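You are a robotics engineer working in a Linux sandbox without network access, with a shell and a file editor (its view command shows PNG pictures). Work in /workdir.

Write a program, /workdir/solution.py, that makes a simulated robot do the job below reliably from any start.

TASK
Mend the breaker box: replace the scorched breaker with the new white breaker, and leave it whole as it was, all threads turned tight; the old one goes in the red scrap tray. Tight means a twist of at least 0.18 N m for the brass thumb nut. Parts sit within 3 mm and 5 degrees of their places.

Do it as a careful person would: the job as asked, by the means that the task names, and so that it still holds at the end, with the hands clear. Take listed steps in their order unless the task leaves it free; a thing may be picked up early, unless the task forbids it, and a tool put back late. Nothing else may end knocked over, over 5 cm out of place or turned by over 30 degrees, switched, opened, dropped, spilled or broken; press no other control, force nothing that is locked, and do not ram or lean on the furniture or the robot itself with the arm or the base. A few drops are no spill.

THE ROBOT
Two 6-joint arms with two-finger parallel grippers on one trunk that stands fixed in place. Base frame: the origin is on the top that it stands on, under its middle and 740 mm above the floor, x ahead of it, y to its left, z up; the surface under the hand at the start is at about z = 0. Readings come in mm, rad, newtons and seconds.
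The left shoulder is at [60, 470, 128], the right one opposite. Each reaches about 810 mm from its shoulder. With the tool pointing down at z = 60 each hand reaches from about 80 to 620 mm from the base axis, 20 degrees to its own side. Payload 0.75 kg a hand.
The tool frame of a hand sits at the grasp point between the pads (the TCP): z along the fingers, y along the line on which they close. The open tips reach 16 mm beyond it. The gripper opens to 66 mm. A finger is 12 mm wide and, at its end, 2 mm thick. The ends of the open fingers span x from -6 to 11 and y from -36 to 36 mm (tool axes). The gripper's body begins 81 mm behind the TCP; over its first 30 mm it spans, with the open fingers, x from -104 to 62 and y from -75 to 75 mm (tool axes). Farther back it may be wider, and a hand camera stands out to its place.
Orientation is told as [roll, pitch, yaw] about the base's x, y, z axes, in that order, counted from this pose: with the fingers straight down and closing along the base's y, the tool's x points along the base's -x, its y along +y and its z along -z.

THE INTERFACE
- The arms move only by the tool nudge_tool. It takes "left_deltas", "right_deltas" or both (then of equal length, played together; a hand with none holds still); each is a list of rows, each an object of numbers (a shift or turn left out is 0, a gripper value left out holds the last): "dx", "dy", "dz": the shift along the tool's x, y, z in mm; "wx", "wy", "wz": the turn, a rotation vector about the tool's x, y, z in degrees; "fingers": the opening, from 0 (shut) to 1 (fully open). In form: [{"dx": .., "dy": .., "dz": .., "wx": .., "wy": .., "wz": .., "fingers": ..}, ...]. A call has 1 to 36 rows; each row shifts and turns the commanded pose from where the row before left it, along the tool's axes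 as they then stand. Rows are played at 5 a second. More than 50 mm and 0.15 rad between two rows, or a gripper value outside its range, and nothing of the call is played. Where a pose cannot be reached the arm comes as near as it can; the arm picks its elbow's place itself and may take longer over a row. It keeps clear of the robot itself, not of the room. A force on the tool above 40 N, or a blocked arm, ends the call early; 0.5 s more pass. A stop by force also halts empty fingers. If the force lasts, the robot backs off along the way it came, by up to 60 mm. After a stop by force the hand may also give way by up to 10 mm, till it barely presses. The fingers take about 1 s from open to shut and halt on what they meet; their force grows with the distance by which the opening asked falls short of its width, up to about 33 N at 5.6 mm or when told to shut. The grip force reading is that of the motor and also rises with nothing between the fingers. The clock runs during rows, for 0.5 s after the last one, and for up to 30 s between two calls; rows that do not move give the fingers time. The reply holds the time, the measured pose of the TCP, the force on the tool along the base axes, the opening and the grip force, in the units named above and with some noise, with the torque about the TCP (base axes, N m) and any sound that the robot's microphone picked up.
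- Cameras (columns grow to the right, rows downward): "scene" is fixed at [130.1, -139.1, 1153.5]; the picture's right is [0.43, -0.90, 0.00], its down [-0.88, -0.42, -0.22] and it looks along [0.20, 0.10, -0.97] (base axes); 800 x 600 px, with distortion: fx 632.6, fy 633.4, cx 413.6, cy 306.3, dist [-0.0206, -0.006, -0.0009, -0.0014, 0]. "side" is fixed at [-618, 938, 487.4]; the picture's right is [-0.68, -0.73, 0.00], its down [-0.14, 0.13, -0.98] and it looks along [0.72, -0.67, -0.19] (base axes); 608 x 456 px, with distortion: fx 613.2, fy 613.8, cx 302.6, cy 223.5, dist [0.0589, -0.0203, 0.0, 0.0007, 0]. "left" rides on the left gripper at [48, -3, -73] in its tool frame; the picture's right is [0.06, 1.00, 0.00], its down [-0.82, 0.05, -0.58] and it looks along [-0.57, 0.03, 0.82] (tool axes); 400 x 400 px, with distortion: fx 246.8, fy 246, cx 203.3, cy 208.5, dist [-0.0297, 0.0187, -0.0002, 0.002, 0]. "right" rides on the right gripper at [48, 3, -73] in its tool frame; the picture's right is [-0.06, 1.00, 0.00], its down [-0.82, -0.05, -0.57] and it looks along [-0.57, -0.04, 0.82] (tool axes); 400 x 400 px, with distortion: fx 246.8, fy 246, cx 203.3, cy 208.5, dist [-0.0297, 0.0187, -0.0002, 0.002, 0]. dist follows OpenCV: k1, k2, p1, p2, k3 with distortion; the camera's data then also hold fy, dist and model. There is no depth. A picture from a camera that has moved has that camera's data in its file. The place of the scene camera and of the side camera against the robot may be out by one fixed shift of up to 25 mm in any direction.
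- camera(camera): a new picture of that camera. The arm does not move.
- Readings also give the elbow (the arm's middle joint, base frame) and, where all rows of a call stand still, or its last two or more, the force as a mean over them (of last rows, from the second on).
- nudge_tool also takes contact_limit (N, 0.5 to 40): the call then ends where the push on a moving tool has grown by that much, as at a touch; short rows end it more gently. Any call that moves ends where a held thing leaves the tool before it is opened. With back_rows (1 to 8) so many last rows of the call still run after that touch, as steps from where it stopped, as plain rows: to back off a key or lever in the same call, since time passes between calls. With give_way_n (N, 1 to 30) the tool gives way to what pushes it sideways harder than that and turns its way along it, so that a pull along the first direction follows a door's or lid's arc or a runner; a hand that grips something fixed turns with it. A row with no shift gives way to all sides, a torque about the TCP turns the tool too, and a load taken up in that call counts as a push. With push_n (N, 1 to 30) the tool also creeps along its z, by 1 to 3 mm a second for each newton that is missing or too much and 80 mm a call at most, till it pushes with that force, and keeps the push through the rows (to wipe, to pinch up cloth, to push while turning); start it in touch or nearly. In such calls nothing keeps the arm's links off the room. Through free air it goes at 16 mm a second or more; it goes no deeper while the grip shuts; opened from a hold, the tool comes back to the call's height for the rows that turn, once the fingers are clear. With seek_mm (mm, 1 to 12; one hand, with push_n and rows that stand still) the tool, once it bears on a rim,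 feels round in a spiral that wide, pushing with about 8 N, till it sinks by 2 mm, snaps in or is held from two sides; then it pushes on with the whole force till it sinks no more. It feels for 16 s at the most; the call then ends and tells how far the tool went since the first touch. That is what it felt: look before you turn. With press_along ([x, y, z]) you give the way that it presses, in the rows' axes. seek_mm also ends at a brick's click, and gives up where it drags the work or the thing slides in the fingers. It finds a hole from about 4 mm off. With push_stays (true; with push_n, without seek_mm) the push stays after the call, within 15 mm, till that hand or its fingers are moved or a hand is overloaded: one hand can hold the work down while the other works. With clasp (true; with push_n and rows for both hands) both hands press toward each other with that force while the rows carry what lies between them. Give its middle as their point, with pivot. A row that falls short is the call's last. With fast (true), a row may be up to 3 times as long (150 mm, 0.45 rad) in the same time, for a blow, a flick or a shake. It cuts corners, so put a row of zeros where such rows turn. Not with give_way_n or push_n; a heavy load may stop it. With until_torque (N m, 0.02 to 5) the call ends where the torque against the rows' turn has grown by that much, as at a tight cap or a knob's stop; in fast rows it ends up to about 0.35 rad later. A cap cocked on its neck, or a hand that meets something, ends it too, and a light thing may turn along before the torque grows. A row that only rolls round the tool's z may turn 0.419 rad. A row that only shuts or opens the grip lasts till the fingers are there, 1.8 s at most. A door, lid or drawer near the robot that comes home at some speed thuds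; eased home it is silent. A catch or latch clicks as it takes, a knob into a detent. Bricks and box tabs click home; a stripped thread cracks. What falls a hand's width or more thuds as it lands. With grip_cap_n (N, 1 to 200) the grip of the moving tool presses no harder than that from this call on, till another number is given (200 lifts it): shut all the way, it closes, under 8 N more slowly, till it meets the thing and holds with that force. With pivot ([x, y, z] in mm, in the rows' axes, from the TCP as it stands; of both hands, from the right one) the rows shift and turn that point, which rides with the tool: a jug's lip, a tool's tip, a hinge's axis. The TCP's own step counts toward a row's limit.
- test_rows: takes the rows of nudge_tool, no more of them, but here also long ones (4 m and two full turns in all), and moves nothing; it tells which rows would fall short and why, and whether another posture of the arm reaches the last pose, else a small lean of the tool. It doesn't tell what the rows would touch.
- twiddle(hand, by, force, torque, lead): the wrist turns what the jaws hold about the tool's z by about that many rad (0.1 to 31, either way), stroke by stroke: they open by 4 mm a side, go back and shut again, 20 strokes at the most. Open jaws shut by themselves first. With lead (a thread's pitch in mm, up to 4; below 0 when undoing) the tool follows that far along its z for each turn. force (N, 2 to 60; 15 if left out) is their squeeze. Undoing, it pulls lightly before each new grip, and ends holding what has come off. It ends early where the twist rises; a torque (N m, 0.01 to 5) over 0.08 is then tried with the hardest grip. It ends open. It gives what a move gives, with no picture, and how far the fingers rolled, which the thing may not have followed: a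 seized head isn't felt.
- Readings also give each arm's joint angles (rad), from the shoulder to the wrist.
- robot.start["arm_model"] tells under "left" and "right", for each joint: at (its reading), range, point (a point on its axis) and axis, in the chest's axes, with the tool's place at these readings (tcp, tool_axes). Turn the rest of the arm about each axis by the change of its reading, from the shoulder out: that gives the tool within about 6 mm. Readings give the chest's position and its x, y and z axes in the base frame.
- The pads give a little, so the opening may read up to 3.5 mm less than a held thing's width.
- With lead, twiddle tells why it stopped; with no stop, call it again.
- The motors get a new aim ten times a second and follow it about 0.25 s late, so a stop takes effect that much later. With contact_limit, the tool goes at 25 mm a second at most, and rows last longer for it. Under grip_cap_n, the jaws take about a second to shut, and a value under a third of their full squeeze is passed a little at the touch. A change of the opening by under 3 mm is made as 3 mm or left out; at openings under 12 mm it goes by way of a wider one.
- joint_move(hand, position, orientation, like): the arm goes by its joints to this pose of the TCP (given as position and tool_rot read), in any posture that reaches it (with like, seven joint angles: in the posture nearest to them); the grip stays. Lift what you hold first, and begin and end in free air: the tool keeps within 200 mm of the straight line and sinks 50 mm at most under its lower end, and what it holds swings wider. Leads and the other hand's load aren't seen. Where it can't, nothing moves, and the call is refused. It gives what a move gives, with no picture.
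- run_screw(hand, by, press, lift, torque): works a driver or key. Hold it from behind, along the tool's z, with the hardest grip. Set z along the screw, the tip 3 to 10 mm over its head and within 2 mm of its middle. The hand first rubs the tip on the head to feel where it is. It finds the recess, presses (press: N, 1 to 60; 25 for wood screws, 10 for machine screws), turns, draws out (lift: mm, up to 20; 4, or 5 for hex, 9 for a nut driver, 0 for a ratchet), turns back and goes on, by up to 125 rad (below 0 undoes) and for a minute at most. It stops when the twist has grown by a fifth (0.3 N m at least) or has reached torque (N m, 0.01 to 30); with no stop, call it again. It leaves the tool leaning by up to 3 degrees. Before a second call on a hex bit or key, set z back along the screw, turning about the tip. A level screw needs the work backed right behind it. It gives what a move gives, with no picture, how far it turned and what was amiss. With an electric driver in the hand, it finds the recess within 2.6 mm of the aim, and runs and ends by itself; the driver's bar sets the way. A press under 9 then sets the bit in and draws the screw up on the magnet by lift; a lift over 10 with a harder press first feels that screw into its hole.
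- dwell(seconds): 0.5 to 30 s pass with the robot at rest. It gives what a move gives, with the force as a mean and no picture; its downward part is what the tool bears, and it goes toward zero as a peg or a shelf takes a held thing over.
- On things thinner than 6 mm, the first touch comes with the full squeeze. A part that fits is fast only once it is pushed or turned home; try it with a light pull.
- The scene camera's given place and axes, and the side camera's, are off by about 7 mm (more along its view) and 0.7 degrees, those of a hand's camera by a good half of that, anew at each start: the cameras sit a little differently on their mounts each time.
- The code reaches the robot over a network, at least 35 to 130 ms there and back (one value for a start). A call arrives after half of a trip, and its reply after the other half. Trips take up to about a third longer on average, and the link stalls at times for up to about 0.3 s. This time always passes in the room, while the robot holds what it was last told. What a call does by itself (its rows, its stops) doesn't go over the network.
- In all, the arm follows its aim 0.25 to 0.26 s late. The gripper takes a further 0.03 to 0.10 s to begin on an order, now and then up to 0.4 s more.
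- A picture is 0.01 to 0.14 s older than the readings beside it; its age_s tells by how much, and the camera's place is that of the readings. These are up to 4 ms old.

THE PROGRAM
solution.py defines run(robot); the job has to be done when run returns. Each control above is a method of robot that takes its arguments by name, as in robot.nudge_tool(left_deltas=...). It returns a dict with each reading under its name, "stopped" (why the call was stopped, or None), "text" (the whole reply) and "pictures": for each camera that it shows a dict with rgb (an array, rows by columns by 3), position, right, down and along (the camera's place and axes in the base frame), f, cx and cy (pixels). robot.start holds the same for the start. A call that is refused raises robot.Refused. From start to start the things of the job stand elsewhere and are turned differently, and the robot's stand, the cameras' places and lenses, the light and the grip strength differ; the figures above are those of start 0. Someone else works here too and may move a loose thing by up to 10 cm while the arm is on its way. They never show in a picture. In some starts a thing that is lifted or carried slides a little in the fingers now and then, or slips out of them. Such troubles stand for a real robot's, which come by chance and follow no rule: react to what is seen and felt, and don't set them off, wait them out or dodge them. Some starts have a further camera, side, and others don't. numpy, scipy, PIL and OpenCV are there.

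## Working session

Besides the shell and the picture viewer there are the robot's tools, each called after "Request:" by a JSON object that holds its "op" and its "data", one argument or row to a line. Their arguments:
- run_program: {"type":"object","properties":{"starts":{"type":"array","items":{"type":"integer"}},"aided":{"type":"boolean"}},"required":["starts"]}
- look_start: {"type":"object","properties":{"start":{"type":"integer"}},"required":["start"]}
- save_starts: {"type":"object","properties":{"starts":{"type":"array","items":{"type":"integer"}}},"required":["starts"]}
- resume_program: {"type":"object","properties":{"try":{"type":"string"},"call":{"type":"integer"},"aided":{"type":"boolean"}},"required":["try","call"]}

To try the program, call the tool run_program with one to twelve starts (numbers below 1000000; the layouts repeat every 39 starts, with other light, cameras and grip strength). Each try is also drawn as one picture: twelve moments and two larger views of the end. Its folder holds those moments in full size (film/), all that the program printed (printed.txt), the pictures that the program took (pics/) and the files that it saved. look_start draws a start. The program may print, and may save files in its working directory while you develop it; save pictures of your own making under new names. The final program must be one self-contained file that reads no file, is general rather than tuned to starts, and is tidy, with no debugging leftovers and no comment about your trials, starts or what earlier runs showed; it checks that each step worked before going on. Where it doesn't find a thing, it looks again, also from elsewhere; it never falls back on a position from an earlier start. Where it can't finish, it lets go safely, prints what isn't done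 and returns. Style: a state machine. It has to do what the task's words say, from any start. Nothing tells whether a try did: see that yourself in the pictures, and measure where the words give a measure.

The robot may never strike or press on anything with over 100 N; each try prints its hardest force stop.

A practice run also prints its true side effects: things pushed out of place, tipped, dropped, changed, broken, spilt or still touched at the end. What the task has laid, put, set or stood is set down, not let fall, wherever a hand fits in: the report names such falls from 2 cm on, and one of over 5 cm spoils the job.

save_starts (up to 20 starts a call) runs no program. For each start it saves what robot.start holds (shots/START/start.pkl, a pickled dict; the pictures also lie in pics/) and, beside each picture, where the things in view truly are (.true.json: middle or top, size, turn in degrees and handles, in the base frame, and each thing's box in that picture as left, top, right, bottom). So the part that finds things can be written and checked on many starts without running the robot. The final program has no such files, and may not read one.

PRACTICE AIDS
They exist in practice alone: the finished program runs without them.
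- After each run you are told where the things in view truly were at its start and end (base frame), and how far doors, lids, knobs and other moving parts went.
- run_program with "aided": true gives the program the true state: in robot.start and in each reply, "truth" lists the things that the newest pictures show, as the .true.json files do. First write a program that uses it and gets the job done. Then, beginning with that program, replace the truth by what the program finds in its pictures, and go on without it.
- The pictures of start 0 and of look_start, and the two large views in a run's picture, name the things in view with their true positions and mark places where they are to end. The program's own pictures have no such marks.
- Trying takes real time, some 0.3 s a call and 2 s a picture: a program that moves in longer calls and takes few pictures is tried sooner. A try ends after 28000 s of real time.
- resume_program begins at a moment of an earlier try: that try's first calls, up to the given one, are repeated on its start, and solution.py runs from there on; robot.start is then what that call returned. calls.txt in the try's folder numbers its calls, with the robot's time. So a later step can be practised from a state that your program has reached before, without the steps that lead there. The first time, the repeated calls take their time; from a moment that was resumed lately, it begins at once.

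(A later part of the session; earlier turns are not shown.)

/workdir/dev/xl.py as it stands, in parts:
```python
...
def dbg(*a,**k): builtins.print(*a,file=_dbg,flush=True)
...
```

Request:
{"op": "run_program", "data": {
  "starts": [8,9,10,11,12,13,14,15,16,33,35,38],
  "aided": true
}}

```text
start 8: the program ran to its end; ended at 1819 s after 973 calls; force stops 0; side effects: none; picture: runs/021_start8/film.png
truly, at the start (base frame, mm): grey breaker cover middle [318.0, -45.0, 67.0], turned -90.0 degrees; grey main switch middle [318.0, -9.0, 57.0], turned -90.0 degrees; new white breaker middle [374.0, -250.0, 49.0], turned -71.0 degrees; cream lighting breaker middle [318.0, -81.0, 57.0], turned -90.0 degrees; orange busbar middle [349.0, -45.0, 70.0], turned -90.0 degrees; brass thumb nut middle [318.0, 36.0, 81.0], turned -90.0 degrees; brass thumb nut middle [318.0, -126.0, 81.0], turned -90.0 degrees; scorched breaker middle [318.0, -45.0, 57.0], turned -90.0 degrees; red scrap tray inside top [428.0, -365.0, 16.0], turned -90.0 degrees; wooden breaker case middle [318.0, -45.0, 51.0], turned -90.0 degrees; red scrap tray middle [428.0, -365.0, 30.0], turned -90.0 degrees; teal kit board middle [358.0, -45.0, 19.0], turned -90.0 degrees; breaker box leaflet middle [636.0, -320.0, 133.0], turned -90.0 degrees; fuse board leaflet middle [636.0, 120.0, 133.0], turned -90.0 degrees
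truly, at the end (base frame, mm): grey breaker cover middle [100.0, -187.0, 24.0], turned -89.0 degrees; grey main switch middle [317.0, -9.0, 57.0], turned -90.0 degrees; new white breaker middle [317.0, -45.0, 57.0], turned -89.0 degrees; cream lighting breaker middle [317.0, -81.0, 57.0], turned -89.0 degrees; orange busbar middle [349.0, -44.0, 70.0], turned -89.0 degrees; brass thumb nut middle [319.0, 101.0, 20.0], turned -10.0 degrees; brass thumb nut middle [321.0, -201.0, 20.0], turned 0.0 degrees; scorched breaker middle [430.0, -366.0, 53.0], turned -89.0 degrees; red scrap tray inside top [428.0, -365.0, 16.0], turned -90.0 degrees; blue wash tub middle [404.0, 510.0, 25.0], turned -90.0 degrees; red scrap tray middle [428.0, -365.0, 30.0], turned -90.0 degrees; grey t-shirt middle [497.0, 507.0, 29.0], its own corners (two of the hem, then the upper outer ends) [[411.0, 506.0, 6.0], [495.0, 474.0, 18.0], [474.0, 606.0, 5.0], [481.0, 433.0, 5.0]], the middle of its top edge [563.0, 594.0, 7.0], 19% lying open; breaker box leaflet middle [636.0, -320.0, 133.0], turned -90.0 degrees; stock carton middle [100.0, -770.0, 440.0], turned -180.0 degrees; 6 A stock carton lid middle [100.0, -763.0, 472.0], turned to -0.0 degrees (shut 0.0, open 170.0)
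truly, parts that move: 6 A stock carton lid turns from 0 (shut) to 170 (open) degrees: -0 at the start, -0 to -0 on the way, -0 at the end
Not done: the left thumb nut, the right thumb nut, the cover, the busbar. [troubles 24]

start 9: the program ran to its end; ended at 1800 s after 964 calls; force stops 1, the hardest at 40 N; side effects: none; picture: runs/021_start9/film.png
truly, at the start (base frame, mm): grey breaker cover middle [318.0, -45.0, 67.0], turned -90.0 degrees; grey main switch middle [318.0, -9.0, 57.0], turned -90.0 degrees; new white breaker middle [343.0, -245.0, 49.0], turned 81.0 degrees; cream lighting breaker middle [318.0, -81.0, 57.0], turned -90.0 degrees; orange busbar middle [349.0, -45.0, 70.0], turned -90.0 degrees; brass thumb nut middle [318.0, 36.0, 81.0], turned -90.0 degrees; brass thumb nut middle [318.0, -126.0, 81.0], turned -90.0 degrees; scorched breaker middle [318.0, -45.0, 57.0], turned -90.0 degrees; red scrap tray inside top [428.0, -365.0, 16.0], turned -90.0 degrees; blue wash tub middle [404.0, 510.0, 25.0], turned -90.0 degrees; grey t-shirt middle [496.0, 507.0, 29.0], its own corners (two of the hem, then the upper outer ends) [[411.0, 506.0, 6.0], [494.0, 474.0, 18.0], [474.0, 607.0, 5.0], [481.0, 433.0, 5.0]], the middle of its top edge [563.0, 594.0, 7.0], 19% lying open; green t-shirt middle [276.0, 507.0, 29.0], its own corners (two of the hem, then the upper outer ends) [[191.0, 506.0, 6.0], [274.0, 474.0, 18.0], [254.0, 607.0, 5.0], [261.0, 433.0, 5.0]], the middle of its top edge [343.0, 594.0, 7.0], 19% lying open; red scrap tray middle [428.0, -365.0, 30.0], turned -90.0 degrees; wooden breaker case middle [318.0, -45.0, 51.0], turned -90.0 degrees; breaker box leaflet middle [636.0, -320.0, 133.0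], turned -90.0 degrees; teal kit board middle [358.0, -45.0, 19.0], turned -90.0 degrees
truly, at the end (base frame, mm): grey breaker cover middle [100.0, -197.0, 24.0], turned -91.0 degrees; grey main switch middle [318.0, -9.0, 57.0], turned -91.0 degrees; new white breaker middle [318.0, -45.0, 57.0], turned -91.0 degrees; cream lighting breaker middle [317.0, -81.0, 57.0], turned -90.0 degrees; orange busbar middle [349.0, -45.0, 70.0], turned -90.0 degrees; brass thumb nut middle [323.0, 105.0, 20.0], turned 25.0 degrees; brass thumb nut middle [324.0, -194.0, 20.0], turned 4.0 degrees; scorched breaker middle [429.0, -368.0, 53.0], turned -90.0 degrees; red scrap tray inside top [428.0, -365.0, 16.0], turned -90.0 degrees; green t-shirt middle [276.0, 507.0, 29.0], its own corners (two of the hem, then the upper outer ends) [[191.0, 506.0, 6.0], [274.0, 474.0, 18.0], [254.0, 607.0, 5.0], [261.0, 433.0, 5.0]], the middle of its top edge [343.0, 594.0, 7.0], 19% lying open; blue wash tub middle [404.0, 510.0, 25.0], turned -90.0 degrees; red scrap tray middle [428.0, -365.0, 30.0], turned -90.0 degrees; grey t-shirt middle [496.0, 507.0, 29.0], its own corners (two of the hem, then the upper outer ends) [[411.0, 506.0, 6.0], [494.0, 474.0, 18.0], [474.0, 607.0, 5.0], [481.0, 433.0, 5.0]], the middle of its top edge [563.0, 594.0, 7.0], 19% lying open; stock carton middle [100.0, -770.0, 440.0], turned -180.0 degrees; breaker box leaflet middle [636.0, -320.0, 133.0], turned -90.0 degrees; 6 A stock carton lid middle [100.0, -763.0, 472.0], turned to -0.0 degrees (shut 0.0, open 170.0)
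truly, parts that move: 6 A stock carton lid turns from 0 (shut) to 170 (open) degrees: -0 at the start, -0 to -0 on the way, -0 at the end
Not done: the left thumb nut, the right thumb nut, the cover, the busbar. [troubles 24]

start 10: the program ran to its end; ended at 1163 s after 872 calls; force stops 0; side effects: none; picture: runs/021_start10/film.png
truly, at the start (base frame, mm): grey breaker cover middle [318.0, -45.0, 67.0], turned -90.0 degrees; grey main switch middle [318.0, -9.0, 57.0], turned -90.0 degrees; new white breaker middle [460.0, -138.0, 49.0], turned -18.0 degrees; cream lighting breaker middle [318.0, -81.0, 57.0], turned -90.0 degrees; orange busbar middle [349.0, -45.0, 70.0], turned -90.0 degrees; brass thumb nut middle [318.0, 36.0, 81.0], turned -90.0 degrees; brass thumb nut middle [318.0, -126.0, 81.0], turned -90.0 degrees; scorched breaker middle [318.0, -45.0, 57.0], turned -90.0 degrees; red scrap tray inside top [428.0, -365.0, 16.0], turned -90.0 degrees; grey t-shirt middle [496.0, 507.0, 29.0], its own corners (two of the hem, then the upper outer ends) [[411.0, 506.0, 6.0], [494.0, 474.0, 18.0], [474.0, 607.0, 5.0], [481.0, 433.0, 5.0]], the middle of its top edge [563.0, 594.0, 7.0], 19% lying open; blue wash tub middle [404.0, 510.0, 25.0], turned -90.0 degrees; green t-shirt middle [276.0, 507.0, 29.0], its own corners (two of the hem, then the upper outer ends) [[191.0, 506.0, 6.0], [274.0, 474.0, 18.0], [254.0, 607.0, 5.0], [261.0, 433.0, 5.0]], the middle of its top edge [343.0, 594.0, 7.0], 19% lying open; red scrap tray middle [428.0, -365.0, 30.0], turned -90.0 degrees; wooden breaker case middle [318.0, -45.0, 51.0], turned -90.0 degrees; teal kit board middle [358.0, -45.0, 19.0], turned -90.0 degrees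; breaker box leaflet middle [636.0, -320.0, 133.0], turned -90.0 degrees
truly, at the end (base frame, mm): grey breaker cover middle [319.0, -43.0, 67.0], turned -89.0 degrees; grey main switch middle [317.0, -8.0, 57.0], turned -89.0 degrees; new white breaker middle [318.0, -44.0, 57.0], turned -89.0 degrees; cream lighting breaker middle [319.0, -80.0, 57.0], turned -89.0 degrees; orange busbar middle [349.0, -44.0, 70.0], turned -89.0 degrees; brass thumb nut middle [317.0, 37.0, 81.0], turned 116.0 degrees; brass thumb nut middle [319.0, -125.0, 81.0], turned -51.0 degrees; scorched breaker middle [432.0, -366.0, 53.0], turned -89.0 degrees; red scrap tray inside top [429.0, -364.0, 16.0], turned -90.0 degrees; green t-shirt middle [276.0, 507.0, 29.0], its own corners (two of the hem, then the upper outer ends) [[191.0, 506.0, 6.0], [274.0, 474.0, 18.0], [254.0, 607.0, 5.0], [261.0, 433.0, 5.0]], the middle of its top edge [343.0, 594.0, 7.0], 19% lying open; red scrap tray middle [429.0, -364.0, 30.0], turned -90.0 degrees; blue wash tub middle [404.0, 510.0, 25.0], turned -90.0 degrees; grey t-shirt middle [496.0, 507.0, 29.0], its own corners (two of the hem, then the upper outer ends) [[411.0, 506.0, 6.0], [494.0, 474.0, 18.0], [474.0, 607.0, 5.0], [481.0, 433.0, 5.0]], the middle of its top edge [563.0, 594.0, 7.0], 19% lying open; breaker box leaflet middle [636.0, -320.0, 133.0], turned -90.0 degrees; stock carton middle [100.0, -770.0, 440.0], turned -180.0 degrees; 6 A stock carton lid middle [100.0, -763.0, 472.0], turned to -0.0 degrees (shut 0.0, open 170.0)
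truly, parts that move: 6 A stock carton lid turns from 0 (shut) to 170 (open) degrees: -0 at the start, -0 to -0 on the way, -0 at the end
The breaker box is mended. [troubles 3]

start 11: the program ran to its end; ended at 2002 s after 838 calls; force stops 0; side effects: none; picture: runs/021_start11/film.png
truly, at the start (base frame, mm): grey breaker cover middle [318.0, -45.0, 67.0], turned -90.0 degrees; grey main switch middle [318.0, -9.0, 57.0], turned -90.0 degrees; new white breaker middle [371.0, -235.0, 49.0], turned 12.0 degrees; cream lighting breaker middle [318.0, -81.0, 57.0], turned -90.0 degrees; orange busbar middle [349.0, -45.0, 70.0], turned -90.0 degrees; brass thumb nut middle [318.0, 36.0, 81.0], turned -90.0 degrees; brass thumb nut middle [318.0, -126.0, 81.0], turned -90.0 degrees; scorched breaker middle [318.0, -45.0, 57.0], turned -90.0 degrees; red scrap tray inside top [428.0, -365.0, 16.0], turned -90.0 degrees; grey t-shirt middle [496.0, 507.0, 29.0], its own corners (two of the hem, then the upper outer ends) [[411.0, 506.0, 6.0], [494.0, 474.0, 18.0], [474.0, 607.0, 5.0], [481.0, 433.0, 5.0]], the middle of its top edge [563.0, 594.0, 7.0], 19% lying open; red scrap tray middle [428.0, -365.0, 30.0], turned -90.0 degrees; blue wash tub middle [404.0, 510.0, 25.0], turned -90.0 degrees; green t-shirt middle [276.0, 507.0, 29.0], its own corners (two of the hem, then the upper outer ends) [[191.0, 506.0, 6.0], [274.0, 474.0, 18.0], [254.0, 607.0, 5.0], [261.0, 433.0, 5.0]], the middle of its top edge [343.0, 594.0, 7.0], 19% lying open; breaker box leaflet middle [636.0, -320.0, 133.0], turned -90.0 degrees; wooden breaker case middle [318.0, -45.0, 51.0], turned -90.0 degrees; teal kit board middle [358.0, -45.0, 19.0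], turned -90.0 degrees
truly, at the end (base frame, mm): grey breaker cover middle [104.0, -222.0, 24.0], turned -89.0 degrees; grey main switch middle [297.0, -2.0, 66.0], turned -95.0 degrees; new white breaker middle [317.0, -44.0, 57.0], turned -90.0 degrees; cream lighting breaker middle [317.0, -80.0, 56.0], turned -90.0 degrees; orange busbar middle [348.0, -44.0, 70.0], turned -90.0 degrees; brass thumb nut middle [315.0, 105.0, 20.0], turned -7.0 degrees; brass thumb nut middle [301.0, -190.0, 20.0], turned 12.0 degrees; scorched breaker middle [427.0, -366.0, 53.0], turned -90.0 degrees; red scrap tray inside top [428.0, -364.0, 16.0], turned -90.0 degrees; green t-shirt middle [276.0, 507.0, 29.0], its own corners (two of the hem, then the upper outer ends) [[191.0, 506.0, 6.0], [274.0, 474.0, 18.0], [254.0, 607.0, 5.0], [261.0, 433.0, 5.0]], the middle of its top edge [343.0, 594.0, 7.0], 19% lying open; blue wash tub middle [404.0, 510.0, 25.0], turned -90.0 degrees; red scrap tray middle [428.0, -364.0, 30.0], turned -90.0 degrees; grey t-shirt middle [496.0, 507.0, 29.0], its own corners (two of the hem, then the upper outer ends) [[411.0, 506.0, 6.0], [494.0, 474.0, 18.0], [474.0, 607.0, 5.0], [481.0, 433.0, 5.0]], the middle of its top edge [563.0, 594.0, 7.0], 19% lying open; stock carton middle [100.0, -770.0, 440.0], turned -180.0 degrees; 6 A stock carton lid middle [100.0, -763.0, 472.0], turned to -0.0 degrees (shut 0.0, open 170.0); breaker box leaflet middle [636.0, -320.0, 133.0], turned -90.0 degrees
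truly, parts that move: 6 A stock carton lid turns from 0 (shut) to 170 (open) degrees: -0 at the start, -0 to -0 on the way, -0 at the end
Not done: the left thumb nut, the right thumb nut, the cover. [troubles 24]

start 12: the program ran to its end; ended at 1034 s after 677 calls; force stops 2, the hardest at 40 N; side effects: none; picture: runs/021_start12/film.png
truly, at the start (base frame, mm): grey breaker cover middle [318.0, -45.0, 67.0], turned -90.0 degrees; grey main switch middle [318.0, -9.0, 57.0], turned -90.0 degrees; new white breaker middle [464.0, -173.0, 49.0], turned -26.0 degrees; cream lighting breaker middle [318.0, -81.0, 57.0], turned -90.0 degrees; orange busbar middle [349.0, -45.0, 70.0], turned -90.0 degrees; brass thumb nut middle [318.0, 36.0, 81.0], turned -90.0 degrees; brass thumb nut middle [318.0, -126.0, 81.0], turned -90.0 degrees; scorched breaker middle [318.0, -45.0, 57.0], turned -90.0 degrees; wooden breaker case middle [318.0, -45.0, 51.0], turned -90.0 degrees; teal kit board middle [358.0, -45.0, 19.0], turned -90.0 degrees; fuse board leaflet middle [636.0, 120.0, 133.0], turned -90.0 degrees; red scrap tray middle [428.0, -365.0, 30.0], turned -90.0 degrees; breaker box leaflet middle [636.0, -320.0, 133.0], turned -90.0 degrees
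truly, at the end (base frame, mm): grey breaker cover middle [104.0, -192.0, 24.0], turned -92.0 degrees; grey main switch middle [318.0, -9.0, 57.0], turned -91.0 degrees; new white breaker middle [318.0, -46.0, 57.0], turned -91.0 degrees; cream lighting breaker middle [336.0, -81.0, 60.0], turned -90.0 degrees; orange busbar middle [178.0, 3.0, 9.0], turned -90.0 degrees; brass thumb nut middle [319.0, 110.0, 20.0], turned -9.0 degrees; brass thumb nut middle [317.0, -191.0, 20.0], turned -1.0 degrees; scorched breaker middle [427.0, -368.0, 53.0], turned -91.0 degrees; red scrap tray inside top [428.0, -365.0, 16.0], turned -90.0 degrees; green t-shirt middle [277.0, 507.0, 29.0], its own corners (two of the hem, then the upper outer ends) [[191.0, 506.0, 6.0], [275.0, 474.0, 18.0], [254.0, 606.0, 5.0], [261.0, 433.0, 5.0]], the middle of its top edge [343.0, 594.0, 7.0], 19% lying open; blue wash tub middle [404.0, 510.0, 25.0], turned -90.0 degrees; red scrap tray middle [428.0, -365.0, 30.0], turned -90.0 degrees; grey t-shirt middle [497.0, 507.0, 29.0], its own corners (two of the hem, then the upper outer ends) [[411.0, 506.0, 6.0], [495.0, 474.0, 18.0], [474.0, 606.0, 5.0], [481.0, 433.0, 5.0]], the middle of its top edge [563.0, 594.0, 7.0], 19% lying open; breaker box leaflet middle [636.0, -320.0, 133.0], turned -90.0 degrees; stock carton middle [100.0, -770.0, 440.0], turned -180.0 degrees; 6 A stock carton lid middle [100.0, -763.0, 472.0], turned to -0.0 degrees (shut 0.0, open 170.0)
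truly, parts that move: 6 A stock carton lid turns from 0 (shut) to 170 (open) degrees: -0 at the start, -0 to -0 on the way, -0 at the end
Not done: the left thumb nut, the right thumb nut, the cover, the busbar. [troubles 24]

start 13: the program ran to its end; ended at 1978 s after 1019 calls; force stops 0; side effects: none; picture: runs/021_start13/film.png
truly, at the start (base frame, mm): grey breaker cover middle [318.0, -45.0, 67.0], turned -90.0 degrees; grey main switch middle [318.0, -9.0, 57.0], turned -90.0 degrees; new white breaker middle [412.0, -223.0, 49.0], turned 71.0 degrees; cream lighting breaker middle [318.0, -81.0, 57.0], turned -90.0 degrees; orange busbar middle [349.0, -45.0, 70.0], turned -90.0 degrees; brass thumb nut middle [318.0, 36.0, 81.0], turned -90.0 degrees; brass thumb nut middle [318.0, -126.0, 81.0], turned -90.0 degrees; scorched breaker middle [318.0, -45.0, 57.0], turned -90.0 degrees; red scrap tray inside top [428.0, -365.0, 16.0], turned -90.0 degrees; wooden breaker case middle [318.0, -45.0, 51.0], turned -90.0 degrees; teal kit board middle [358.0, -45.0, 19.0], turned -90.0 degrees; red scrap tray middle [428.0, -365.0, 30.0], turned -90.0 degrees; breaker box leaflet middle [636.0, -320.0, 133.0], turned -90.0 degrees; fuse board leaflet middle [636.0, 120.0, 133.0], turned -90.0 degrees
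truly, at the end (base frame, mm): grey breaker cover middle [97.0, -195.0, 24.0], turned -91.0 degrees; grey main switch middle [317.0, -9.0, 57.0], turned -91.0 degrees; new white breaker middle [317.0, -46.0, 57.0], turned -91.0 degrees; cream lighting breaker middle [317.0, -82.0, 57.0], turned -91.0 degrees; orange busbar middle [349.0, -46.0, 70.0], turned -90.0 degrees; brass thumb nut middle [319.0, 111.0, 20.0], turned -9.0 degrees; brass thumb nut middle [318.0, -193.0, 20.0], turned -1.0 degrees; scorched breaker middle [423.0, -368.0, 53.0], turned -91.0 degrees; red scrap tray inside top [428.0, -365.0, 16.0], turned -90.0 degrees; blue wash tub middle [404.0, 510.0, 25.0], turned -90.0 degrees; red scrap tray middle [428.0, -365.0, 30.0], turned -90.0 degrees; grey t-shirt middle [496.0, 507.0, 29.0], its own corners (two of the hem, then the upper outer ends) [[411.0, 506.0, 6.0], [494.0, 474.0, 18.0], [474.0, 607.0, 5.0], [481.0, 433.0, 5.0]], the middle of its top edge [563.0, 594.0, 7.0], 19% lying open; breaker box leaflet middle [636.0, -320.0, 133.0], turned -90.0 degrees
Not done: the left thumb nut, the right thumb nut, the cover, the busbar. [troubles 24]

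start 14: the program ran to its end; ended at 1998 s after 1044 calls; force stops 0; side effects: none; picture: runs/021_start14/film.png
truly, at the start (base frame, mm): grey breaker cover middle [318.0, -45.0, 67.0], turned -90.0 degrees; grey main switch middle [318.0, -9.0, 57.0], turned -90.0 degrees; new white breaker middle [460.0, -132.0, 49.0], turned -127.0 degrees; cream lighting breaker middle [318.0, -81.0, 57.0], turned -90.0 degrees; orange busbar middle [349.0, -45.0, 70.0], turned -90.0 degrees; brass thumb nut middle [318.0, 36.0, 81.0], turned -90.0 degrees; brass thumb nut middle [318.0, -126.0, 81.0], turned -90.0 degrees; scorched breaker middle [318.0, -45.0, 57.0], turned -90.0 degrees; red scrap tray inside top [428.0, -365.0, 16.0], turned -90.0 degrees; wooden breaker case middle [318.0, -45.0, 51.0], turned -90.0 degrees; teal kit board middle [358.0, -45.0, 19.0], turned -90.0 degrees; red scrap tray middle [428.0, -365.0, 30.0], turned -90.0 degrees; fuse board leaflet middle [636.0, 120.0, 133.0], turned -90.0 degrees; breaker box leaflet middle [636.0, -320.0, 133.0], turned -90.0 degrees
truly, at the end (base frame, mm): grey breaker cover middle [107.0, -196.0, 24.0], turned -90.0 degrees; grey main switch middle [317.0, -10.0, 57.0], turned -90.0 degrees; new white breaker middle [317.0, -46.0, 57.0], turned -90.0 degrees; cream lighting breaker middle [317.0, -82.0, 57.0], turned -90.0 degrees; orange busbar middle [348.0, -46.0, 70.0], turned -90.0 degrees; brass thumb nut middle [322.0, 103.0, 20.0], turned -14.0 degrees; brass thumb nut middle [317.0, -198.0, 20.0], turned 0.0 degrees; scorched breaker middle [427.0, -368.0, 53.0], turned -91.0 degrees; red scrap tray inside top [428.0, -365.0, 16.0], turned -90.0 degrees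; green t-shirt middle [276.0, 507.0, 29.0], its own corners (two of the hem, then the upper outer ends) [[191.0, 506.0, 6.0], [274.0, 474.0, 18.0], [254.0, 607.0, 5.0], [261.0, 433.0, 5.0]], the middle of its top edge [343.0, 594.0, 7.0], 19% lying open; blue wash tub middle [404.0, 510.0, 25.0], turned -90.0 degrees; red scrap tray middle [428.0, -365.0, 30.0], turned -90.0 degrees; grey t-shirt middle [496.0, 507.0, 29.0], its own corners (two of the hem, then the upper outer ends) [[411.0, 506.0, 6.0], [494.0, 474.0, 18.0], [474.0, 607.0, 5.0], [481.0, 433.0, 5.0]], the middle of its top edge [563.0, 594.0, 7.0], 19% lying open; breaker box leaflet middle [636.0, -320.0, 133.0], turned -90.0 degrees; stock carton middle [100.0, -770.0, 440.0], turned -180.0 degrees
Not done: the left thumb nut, the right thumb nut, the cover, the busbar. [troubles 24]

start 15: the program ran to its end; ended at 1094 s after 836 calls; force stops 0; side effects: none; picture: runs/021_start15/film.png
truly, at the start (base frame, mm): grey breaker cover middle [318.0, -45.0, 67.0], turned -90.0 degrees; grey main switch middle [318.0, -9.0, 57.0], turned -90.0 degrees; new white breaker middle [456.0, -203.0, 49.0], turned -26.0 degrees; cream lighting breaker middle [318.0, -81.0, 57.0], turned -90.0 degrees; orange busbar middle [349.0, -45.0, 70.0], turned -90.0 degrees; brass thumb nut middle [318.0, 36.0, 81.0], turned -90.0 degrees; brass thumb nut middle [318.0, -126.0, 81.0], turned -90.0 degrees; scorched breaker middle [318.0, -45.0, 57.0], turned -90.0 degrees; red scrap tray inside top [428.0, -365.0, 16.0], turned -90.0 degrees; wooden breaker case middle [318.0, -45.0, 51.0], turned -90.0 degrees; teal kit board middle [358.0, -45.0, 19.0], turned -90.0 degrees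; red scrap tray middle [428.0, -365.0, 30.0], turned -90.0 degrees; breaker box leaflet middle [636.0, -320.0, 133.0], turned -90.0 degrees; fuse board leaflet middle [636.0, 120.0, 133.0], turned -90.0 degrees
truly, at the end (base frame, mm): grey breaker cover middle [318.0, -45.0, 67.0], turned -90.0 degrees; grey main switch middle [318.0, -8.0, 57.0], turned -90.0 degrees; new white breaker middle [318.0, -45.0, 57.0], turned -91.0 degrees; cream lighting breaker middle [318.0, -81.0, 57.0], turned -90.0 degrees; orange busbar middle [349.0, -45.0, 70.0], turned -90.0 degrees; brass thumb nut middle [318.0, 36.0, 81.0], turned -41.0 degrees; brass thumb nut middle [317.0, -126.0, 81.0], turned -5.0 degrees; scorched breaker middle [428.0, -368.0, 53.0], turned -91.0 degrees; red scrap tray inside top [428.0, -365.0, 16.0], turned -90.0 degrees; green t-shirt middle [277.0, 507.0, 29.0], its own corners (two of the hem, then the upper outer ends) [[191.0, 506.0, 6.0], [275.0, 474.0, 18.0], [254.0, 606.0, 5.0], [261.0, 433.0, 5.0]], the middle of its top edge [343.0, 594.0, 7.0], 19% lying open; red scrap tray middle [428.0, -365.0, 30.0], turned -90.0 degrees; blue wash tub middle [404.0, 510.0, 25.0], turned -90.0 degrees; grey t-shirt middle [497.0, 507.0, 29.0], its own corners (two of the hem, then the upper outer ends) [[411.0, 506.0, 6.0], [495.0, 474.0, 18.0], [474.0, 606.0, 5.0], [481.0, 433.0, 5.0]], the middle of its top edge [563.0, 594.0, 7.0], 19% lying open; breaker box leaflet middle [636.0, -320.0, 133.0], turned -90.0 degrees; stock carton middle [100.0, -770.0, 440.0], turned -180.0 degrees
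The breaker box is mended. [troubles 2]

start 16: the program ran to its end; ended at 2125 s after 1054 calls; force stops 0; side effects: none; picture: runs/021_start16/film.png
truly, at the start (base frame, mm): grey breaker cover middle [318.0, -45.0, 67.0], turned -90.0 degrees; grey main switch middle [318.0, -9.0, 57.0], turned -90.0 degrees; new white breaker middle [450.0, -129.0, 49.0], turned 129.0 degrees; cream lighting breaker middle [318.0, -81.0, 57.0], turned -90.0 degrees; orange busbar middle [349.0, -45.0, 70.0], turned -90.0 degrees; brass thumb nut middle [318.0, 36.0, 81.0], turned -90.0 degrees; brass thumb nut middle [318.0, -126.0, 81.0], turned -90.0 degrees; scorched breaker middle [318.0, -45.0, 57.0], turned -90.0 degrees; wooden breaker case middle [318.0, -45.0, 51.0], turned -90.0 degrees; teal kit board middle [358.0, -45.0, 19.0], turned -90.0 degrees; red scrap tray middle [428.0, -365.0, 30.0], turned -90.0 degrees; breaker box leaflet middle [636.0, -320.0, 133.0], turned -90.0 degrees; fuse board leaflet middle [636.0, 120.0, 133.0], turned -90.0 degrees
truly, at the end (base frame, mm): grey breaker cover middle [101.0, -188.0, 24.0], turned -92.0 degrees; grey main switch middle [317.0, -10.0, 57.0], turned -90.0 degrees; new white breaker middle [318.0, -46.0, 57.0], turned -91.0 degrees; cream lighting breaker middle [318.0, -82.0, 57.0], turned -90.0 degrees; orange busbar middle [349.0, -46.0, 70.0], turned -90.0 degrees; brass thumb nut middle [318.0, 99.0, 20.0], turned -15.0 degrees; brass thumb nut middle [317.0, -199.0, 20.0], turned -1.0 degrees; scorched breaker middle [429.0, -368.0, 53.0], turned -90.0 degrees; red scrap tray inside top [428.0, -365.0, 16.0], turned -90.0 degrees; green t-shirt middle [276.0,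 507.0, 29.0], its own corners (two of the hem, then the upper outer ends) [[191.0, 506.0, 6.0], [274.0, 474.0, 18.0], [254.0, 607.0, 5.0], [261.0, 433.0, 5.0]], the middle of its top edge [343.0, 594.0, 7.0], 19% lying open; blue wash tub middle [404.0, 510.0, 25.0], turned -90.0 degrees; red scrap tray middle [428.0, -365.0, 30.0], turned -90.0 degrees; grey t-shirt middle [496.0, 507.0, 29.0], its own corners (two of the hem, then the upper outer ends) [[411.0, 506.0, 6.0], [494.0, 474.0, 18.0], [474.0, 607.0, 5.0], [481.0, 433.0, 5.0]], the middle of its top edge [563.0, 594.0, 7.0], 19% lying open; breaker box leaflet middle [636.0, -320.0, 133.0], turned -90.0 degrees; stock carton middle [100.0, -770.0, 440.0], turned -180.0 degrees
Not done: the left thumb nut, the right thumb nut, the cover, the busbar. [troubles 24]

start 33: the program ran to its end; ended at 1233 s after 958 calls; force stops 1, the hardest at 40 N; side effects: none; picture: runs/021_start33/film.png
truly, at the start (base frame, mm): grey breaker cover middle [318.0, -95.0, 67.0], turned -90.0 degrees; grey main switch middle [318.0, -59.0, 57.0], turned -90.0 degrees; new white breaker middle [266.0, -237.0, 49.0], turned 84.0 degrees; cream lighting breaker middle [318.0, -131.0, 57.0], turned -90.0 degrees; orange busbar middle [349.0, -95.0, 70.0], turned -90.0 degrees; brass thumb nut middle [318.0, -14.0, 81.0], turned -90.0 degrees; brass thumb nut middle [318.0, -176.0, 81.0], turned -90.0 degrees; scorched breaker middle [318.0, -95.0, 57.0], turned -90.0 degrees; red scrap tray inside top [397.0, -308.0, 16.0], turned -168.0 degrees; blue wash tub middle [404.0, 460.0, 25.0], turned -90.0 degrees; grey t-shirt middle [497.0, 457.0, 29.0], its own corners (two of the hem,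 then the upper outer ends) [[411.0, 456.0, 6.0], [495.0, 424.0, 18.0], [474.0, 556.0, 5.0], [481.0, 383.0, 5.0]], the middle of its top edge [563.0, 544.0, 7.0], 19% lying open; green t-shirt middle [277.0, 457.0, 29.0], its own corners (two of the hem, then the upper outer ends) [[191.0, 456.0, 6.0], [275.0, 424.0, 18.0], [254.0, 556.0, 5.0], [261.0, 383.0, 5.0]], the middle of its top edge [343.0, 544.0, 7.0], 19% lying open; red scrap tray middle [397.0, -308.0, 30.0], turned -168.0 degrees; wooden breaker case middle [318.0, -95.0, 51.0], turned -90.0 degrees; teal kit board middle [358.0, -95.0, 19.0], turned -90.0 degrees
truly, at the end (base frame, mm): grey breaker cover middle [319.0, -93.0, 67.0], turned -91.0 degrees; grey main switch middle [319.0, -58.0, 57.0], turned -90.0 degrees; new white breaker middle [319.0, -94.0, 57.0], turned -90.0 degrees; cream lighting breaker middle [319.0, -130.0, 57.0], turned -90.0 degrees; orange busbar middle [350.0, -94.0, 70.0], turned -90.0 degrees; brass thumb nut middle [319.0, -13.0, 81.0], turned 140.0 degrees; brass thumb nut middle [318.0, -175.0, 81.0], turned 61.0 degrees; scorched breaker middle [397.0, -309.0, 53.0], turned -90.0 degrees; red scrap tray inside top [397.0, -308.0, 16.0], turned -168.0 degrees; green t-shirt middle [277.0, 457.0, 29.0], its own corners (two of the hem, then the upper outer ends) [[191.0, 456.0, 6.0], [275.0, 424.0, 18.0], [254.0, 556.0, 5.0], [261.0, 383.0, 5.0]], the middle of its top edge [343.0, 544.0, 7.0], 19% lying open; blue wash tub middle [404.0, 460.0, 25.0], turned -90.0 degrees; red scrap tray middle [397.0, -308.0, 30.0], turned -168.0 degrees; grey t-shirt middle [497.0, 457.0, 29.0], its own corners (two of the hem, then the upper outer ends) [[411.0, 456.0, 6.0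], [495.0, 424.0, 18.0], [474.0, 556.0, 5.0], [481.0, 383.0, 5.0]], the middle of its top edge [563.0, 544.0, 7.0], 19% lying open; breaker box leaflet middle [636.0, -370.0, 133.0], turned -90.0 degrees; wooden breaker case middle [319.0, -94.0, 51.0], turned -90.0 degrees; teal kit board middle [358.0, -95.0, 19.0], turned -90.0 degrees
The breaker box is mended. [troubles 3]

start 35: the program ran to its end; ended at 1161 s after 863 calls; force stops 0; side effects: none; picture: runs/021_start35/film.png
truly, at the start (base frame, mm): grey breaker cover middle [318.0, -45.0, 67.0], turned -90.0 degrees; grey main switch middle [318.0, -9.0, 57.0], turned -90.0 degrees; new white breaker middle [460.0, -67.0, 49.0], turned 37.0 degrees; cream lighting breaker middle [318.0, -81.0, 57.0], turned -90.0 degrees; orange busbar middle [349.0, -45.0, 70.0], turned -90.0 degrees; brass thumb nut middle [318.0, 36.0, 81.0], turned -90.0 degrees; brass thumb nut middle [318.0, -126.0, 81.0], turned -90.0 degrees; scorched breaker middle [318.0, -45.0, 57.0], turned -90.0 degrees; red scrap tray inside top [324.0, -267.0, 16.0], turned -27.0 degrees; wooden breaker case middle [318.0, -45.0, 51.0], turned -90.0 degrees; teal kit board middle [358.0, -45.0, 19.0], turned -90.0 degrees; red scrap tray middle [324.0, -267.0, 30.0], turned -27.0 degrees; breaker box leaflet middle [636.0, -320.0, 133.0], turned -90.0 degrees; fuse board leaflet middle [636.0, 120.0, 133.0], turned -90.0 degrees
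truly, at the end (base frame, mm): grey breaker cover middle [318.0, -43.0, 67.0], turned -89.0 degrees; grey main switch middle [317.0, -8.0, 57.0], turned -89.0 degrees; new white breaker middle [318.0, -44.0, 57.0], turned -89.0 degrees; cream lighting breaker middle [318.0, -80.0, 57.0], turned -89.0 degrees; orange busbar middle [349.0, -43.0, 70.0], turned -89.0 degrees; brass thumb nut middle [317.0, 37.0, 81.0], turned -101.0 degrees; brass thumb nut middle [319.0, -125.0, 81.0], turned -44.0 degrees; scorched breaker middle [326.0, -266.0, 53.0], turned -91.0 degrees; red scrap tray inside top [324.0, -266.0, 16.0], turned -27.0 degrees; blue wash tub middle [404.0, 510.0, 25.0], turned -90.0 degrees; red scrap tray middle [324.0, -266.0, 30.0], turned -27.0 degrees; breaker box leaflet middle [636.0, -320.0, 133.0], turned -90.0 degrees
The breaker box is mended. [troubles 0]

start 38: the program ran to its end; ended at 1898 s after 1085 calls; force stops 0; side effects: none; picture: runs/021_start38/film.png
truly, at the start (base frame, mm): grey breaker cover middle [318.0, -45.0, 67.0], turned -90.0 degrees; grey main switch middle [318.0, -9.0, 57.0], turned -90.0 degrees; new white breaker middle [476.0, -200.0, 49.0], turned 28.0 degrees; cream lighting breaker middle [318.0, -81.0, 57.0], turned -90.0 degrees; orange busbar middle [349.0, -45.0, 70.0], turned -90.0 degrees; brass thumb nut middle [318.0, 36.0, 81.0], turned -90.0 degrees; brass thumb nut middle [318.0, -126.0, 81.0], turned -90.0 degrees; scorched breaker middle [318.0, -45.0, 57.0], turned -90.0 degrees; red scrap tray inside top [428.0, -365.0, 16.0], turned -90.0 degrees; wooden breaker case middle [318.0, -45.0, 51.0], turned -90.0 degrees; teal kit board middle [358.0, -45.0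, 19.0], turned -90.0 degrees; red scrap tray middle [428.0, -365.0, 30.0], turned -90.0 degrees; breaker box leaflet middle [636.0, -320.0, 133.0], turned -90.0 degrees; fuse board leaflet middle [636.0, 120.0, 133.0], turned -90.0 degrees
truly, at the end (base frame, mm): grey breaker cover middle [100.0, -184.0, 24.0], turned -90.0 degrees; grey main switch middle [318.0, -7.0, 57.0], turned -90.0 degrees; new white breaker middle [318.0, -44.0, 57.0], turned -90.0 degrees; cream lighting breaker middle [318.0, -80.0, 57.0], turned -90.0 degrees; orange busbar middle [349.0, -44.0, 70.0], turned -90.0 degrees; brass thumb nut middle [321.0, 105.0, 20.0], turned -7.0 degrees; brass thumb nut middle [320.0, -197.0, 20.0], turned 2.0 degrees; scorched breaker middle [430.0, -361.0, 53.0], turned -89.0 degrees; red scrap tray inside top [428.0, -365.0, 16.0], turned -90.0 degrees; blue wash tub middle [404.0, 510.0, 25.0], turned -90.0 degrees; red scrap tray middle [428.0, -365.0, 30.0], turned -90.0 degrees; grey t-shirt middle [497.0, 507.0, 29.0], its own corners (two of the hem, then the upper outer ends) [[411.0, 506.0, 6.0], [495.0, 474.0, 18.0], [474.0, 606.0, 5.0], [481.0, 433.0, 5.0]], the middle of its top edge [563.0, 594.0, 7.0], 19% lying open; breaker box leaflet middle [636.0, -320.0, 133.0], turned -90.0 degrees; stock carton middle [100.0, -770.0, 440.0], turned -180.0 degrees
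Not done: the left thumb nut, the right thumb nut, the cover, the busbar. [troubles 24]
```

```bash
cd /workdir && cat > dev/tr.sh <<'E'
#!/bin/bash
# troubles of a run
for d in /workdir/runs/$1_*; do echo "$(basename $d): $(awk '/^==/{s=$2" "$3} /^## /{sub(/^## (Trouble: )?/,""); printf "[%s] %s ", s, $0}' $d/dbg.txt | sed 's/the //g' | cut -c1-${2:-600})"; done
E
chmod +x dev/tr.sh; dev/tr.sh 021 520
```

```text
021_start10: [scrap:scorched 263] right hand does not get to its goal. [insert:new 307] right hand was stopped: stopped in row 7 (right hand): held thing left tool; commanded pose is now measured one. [take:left 687] left thumb nut is not where it was. [report: 872] The breaker box is mended. 
021_start11: [lift:cover 188] right hand was stopped: stopped in row 7 (right hand): held thing left tool; commanded pose is now measured one. [search:cover 192] cover was not found. [search:cover 225] cover was not found. [search:cover 259] cover was not found. [search:cover 293] cover was not found. [search:cover 327] cover was not found. [search:cover 363] cover was not found. [search:cover 397] cover was not found. [insert:busbar 610] busbar does not go into its place. [insert:cover 707] cover does not go into its place. [i
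021_start12: [scrap:scorched 250] scorched breaker is not where it was. [insert:busbar 347] right hand does not get to its goal. [insert:busbar 364] right hand does not get to its goal. [insert:busbar 372] right hand does not get to its goal. [insert:busbar 381] right hand does not get to its goal. [insert:busbar 417] right hand was stopped: stopped in row 1 (right hand): force on tool passed its limit at 40 N (readings are from after stop); commanded pose is now measured one. [insert:busbar 435] right hand does not get to its 
021_start13: [press_home:busbar 366] busbar is not where it was. [search:busbar 374] busbar was not found. [search:busbar 399] busbar was not found. [search:busbar 429] busbar was not found. [search:busbar 457] busbar was not found. [search:busbar 485] busbar was not found. [search:busbar 513] busbar was not found. [search:busbar 541] busbar was not found. [search:busbar 569] busbar was not found. [search:busbar 597] busbar was not found. [search:busbar 625] busbar was not found. [search:busbar 653] busbar was not found. [searc
021_start14: [press_home:busbar 401] busbar is not where it was. [search:busbar 409] busbar was not found. [search:busbar 434] busbar was not found. [search:busbar 460] busbar was not found. [search:busbar 488] busbar was not found. [search:busbar 516] busbar was not found. [search:busbar 544] busbar was not found. [search:busbar 572] busbar was not found. [search:busbar 600] busbar was not found. [search:busbar 628] busbar was not found. [search:busbar 656] busbar was not found. [search:busbar 684] busbar was not found. [searc
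021_start15: [press_home:right 480] right thumb nut is not home. [take:right 488] right thumb nut is not where it was. [report: 836] The breaker box is mended. 
021_start16: [press_home:busbar 387] busbar is not where it was. [search:busbar 395] busbar was not found. [search:busbar 420] busbar was not found. [search:busbar 446] busbar was not found. [search:busbar 476] busbar was not found. [search:busbar 506] busbar was not found. [search:busbar 536] busbar was not found. [search:busbar 564] busbar was not found. [search:busbar 594] busbar was not found. [search:busbar 624] busbar was not found. [search:busbar 654] busbar was not found. [search:busbar 684] busbar was not found. [searc
021_start33: [press_home:new 339] new breaker is not home. [press_home:right 601] right thumb nut is not home. [take:right 608] right thumb nut is not where it was. [report: 958] The breaker box is mended. 
021_start35: [report: 863] The breaker box is mended. 
021_start38: [take:busbar 265] busbar is not where it was. [park:busbar 442] busbar is not where it was. [take:busbar 475] busbar cannot be gripped as it lies. [take:busbar 487] busbar is not where it was. [take:busbar 509] busbar is not where it was. [take:busbar 525] busbar is not where it was. [take:busbar 543] busbar is not where it was. [take:busbar 559] busbar is not where it was. [insert:busbar 621] busbar does not go into its place. [insert:busbar 648] busbar does not go into its place. [press_home:busbar 720] busbar is
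021_start8: [press_home:busbar 352] busbar is not where it was. [search:busbar 360] busbar was not found. [search:busbar 385] busbar was not found. [search:busbar 413] busbar was not found. [search:busbar 441] busbar was not found. [search:busbar 469] busbar was not found. [search:busbar 497] busbar was not found. [search:busbar 523] busbar was not found. [search:busbar 549] busbar was not found. [search:busbar 575] busbar was not found. [search:busbar 601] busbar was not found. [search:busbar 627] busbar was not found. [searc
021_start9: [press_home:busbar 357] busbar is not where it was. [search:busbar 367] busbar was not found. [search:busbar 392] busbar was not found. [search:busbar 418] busbar was not found. [search:busbar 444] busbar was not found. [search:busbar 470] busbar was not found. [search:busbar 496] busbar was not found. [search:busbar 522] busbar was not found. [search:busbar 548] busbar was not found. [search:busbar 574] busbar was not found. [search:busbar 600] busbar was not found. [search:busbar 626] busbar was not found. [searc
```

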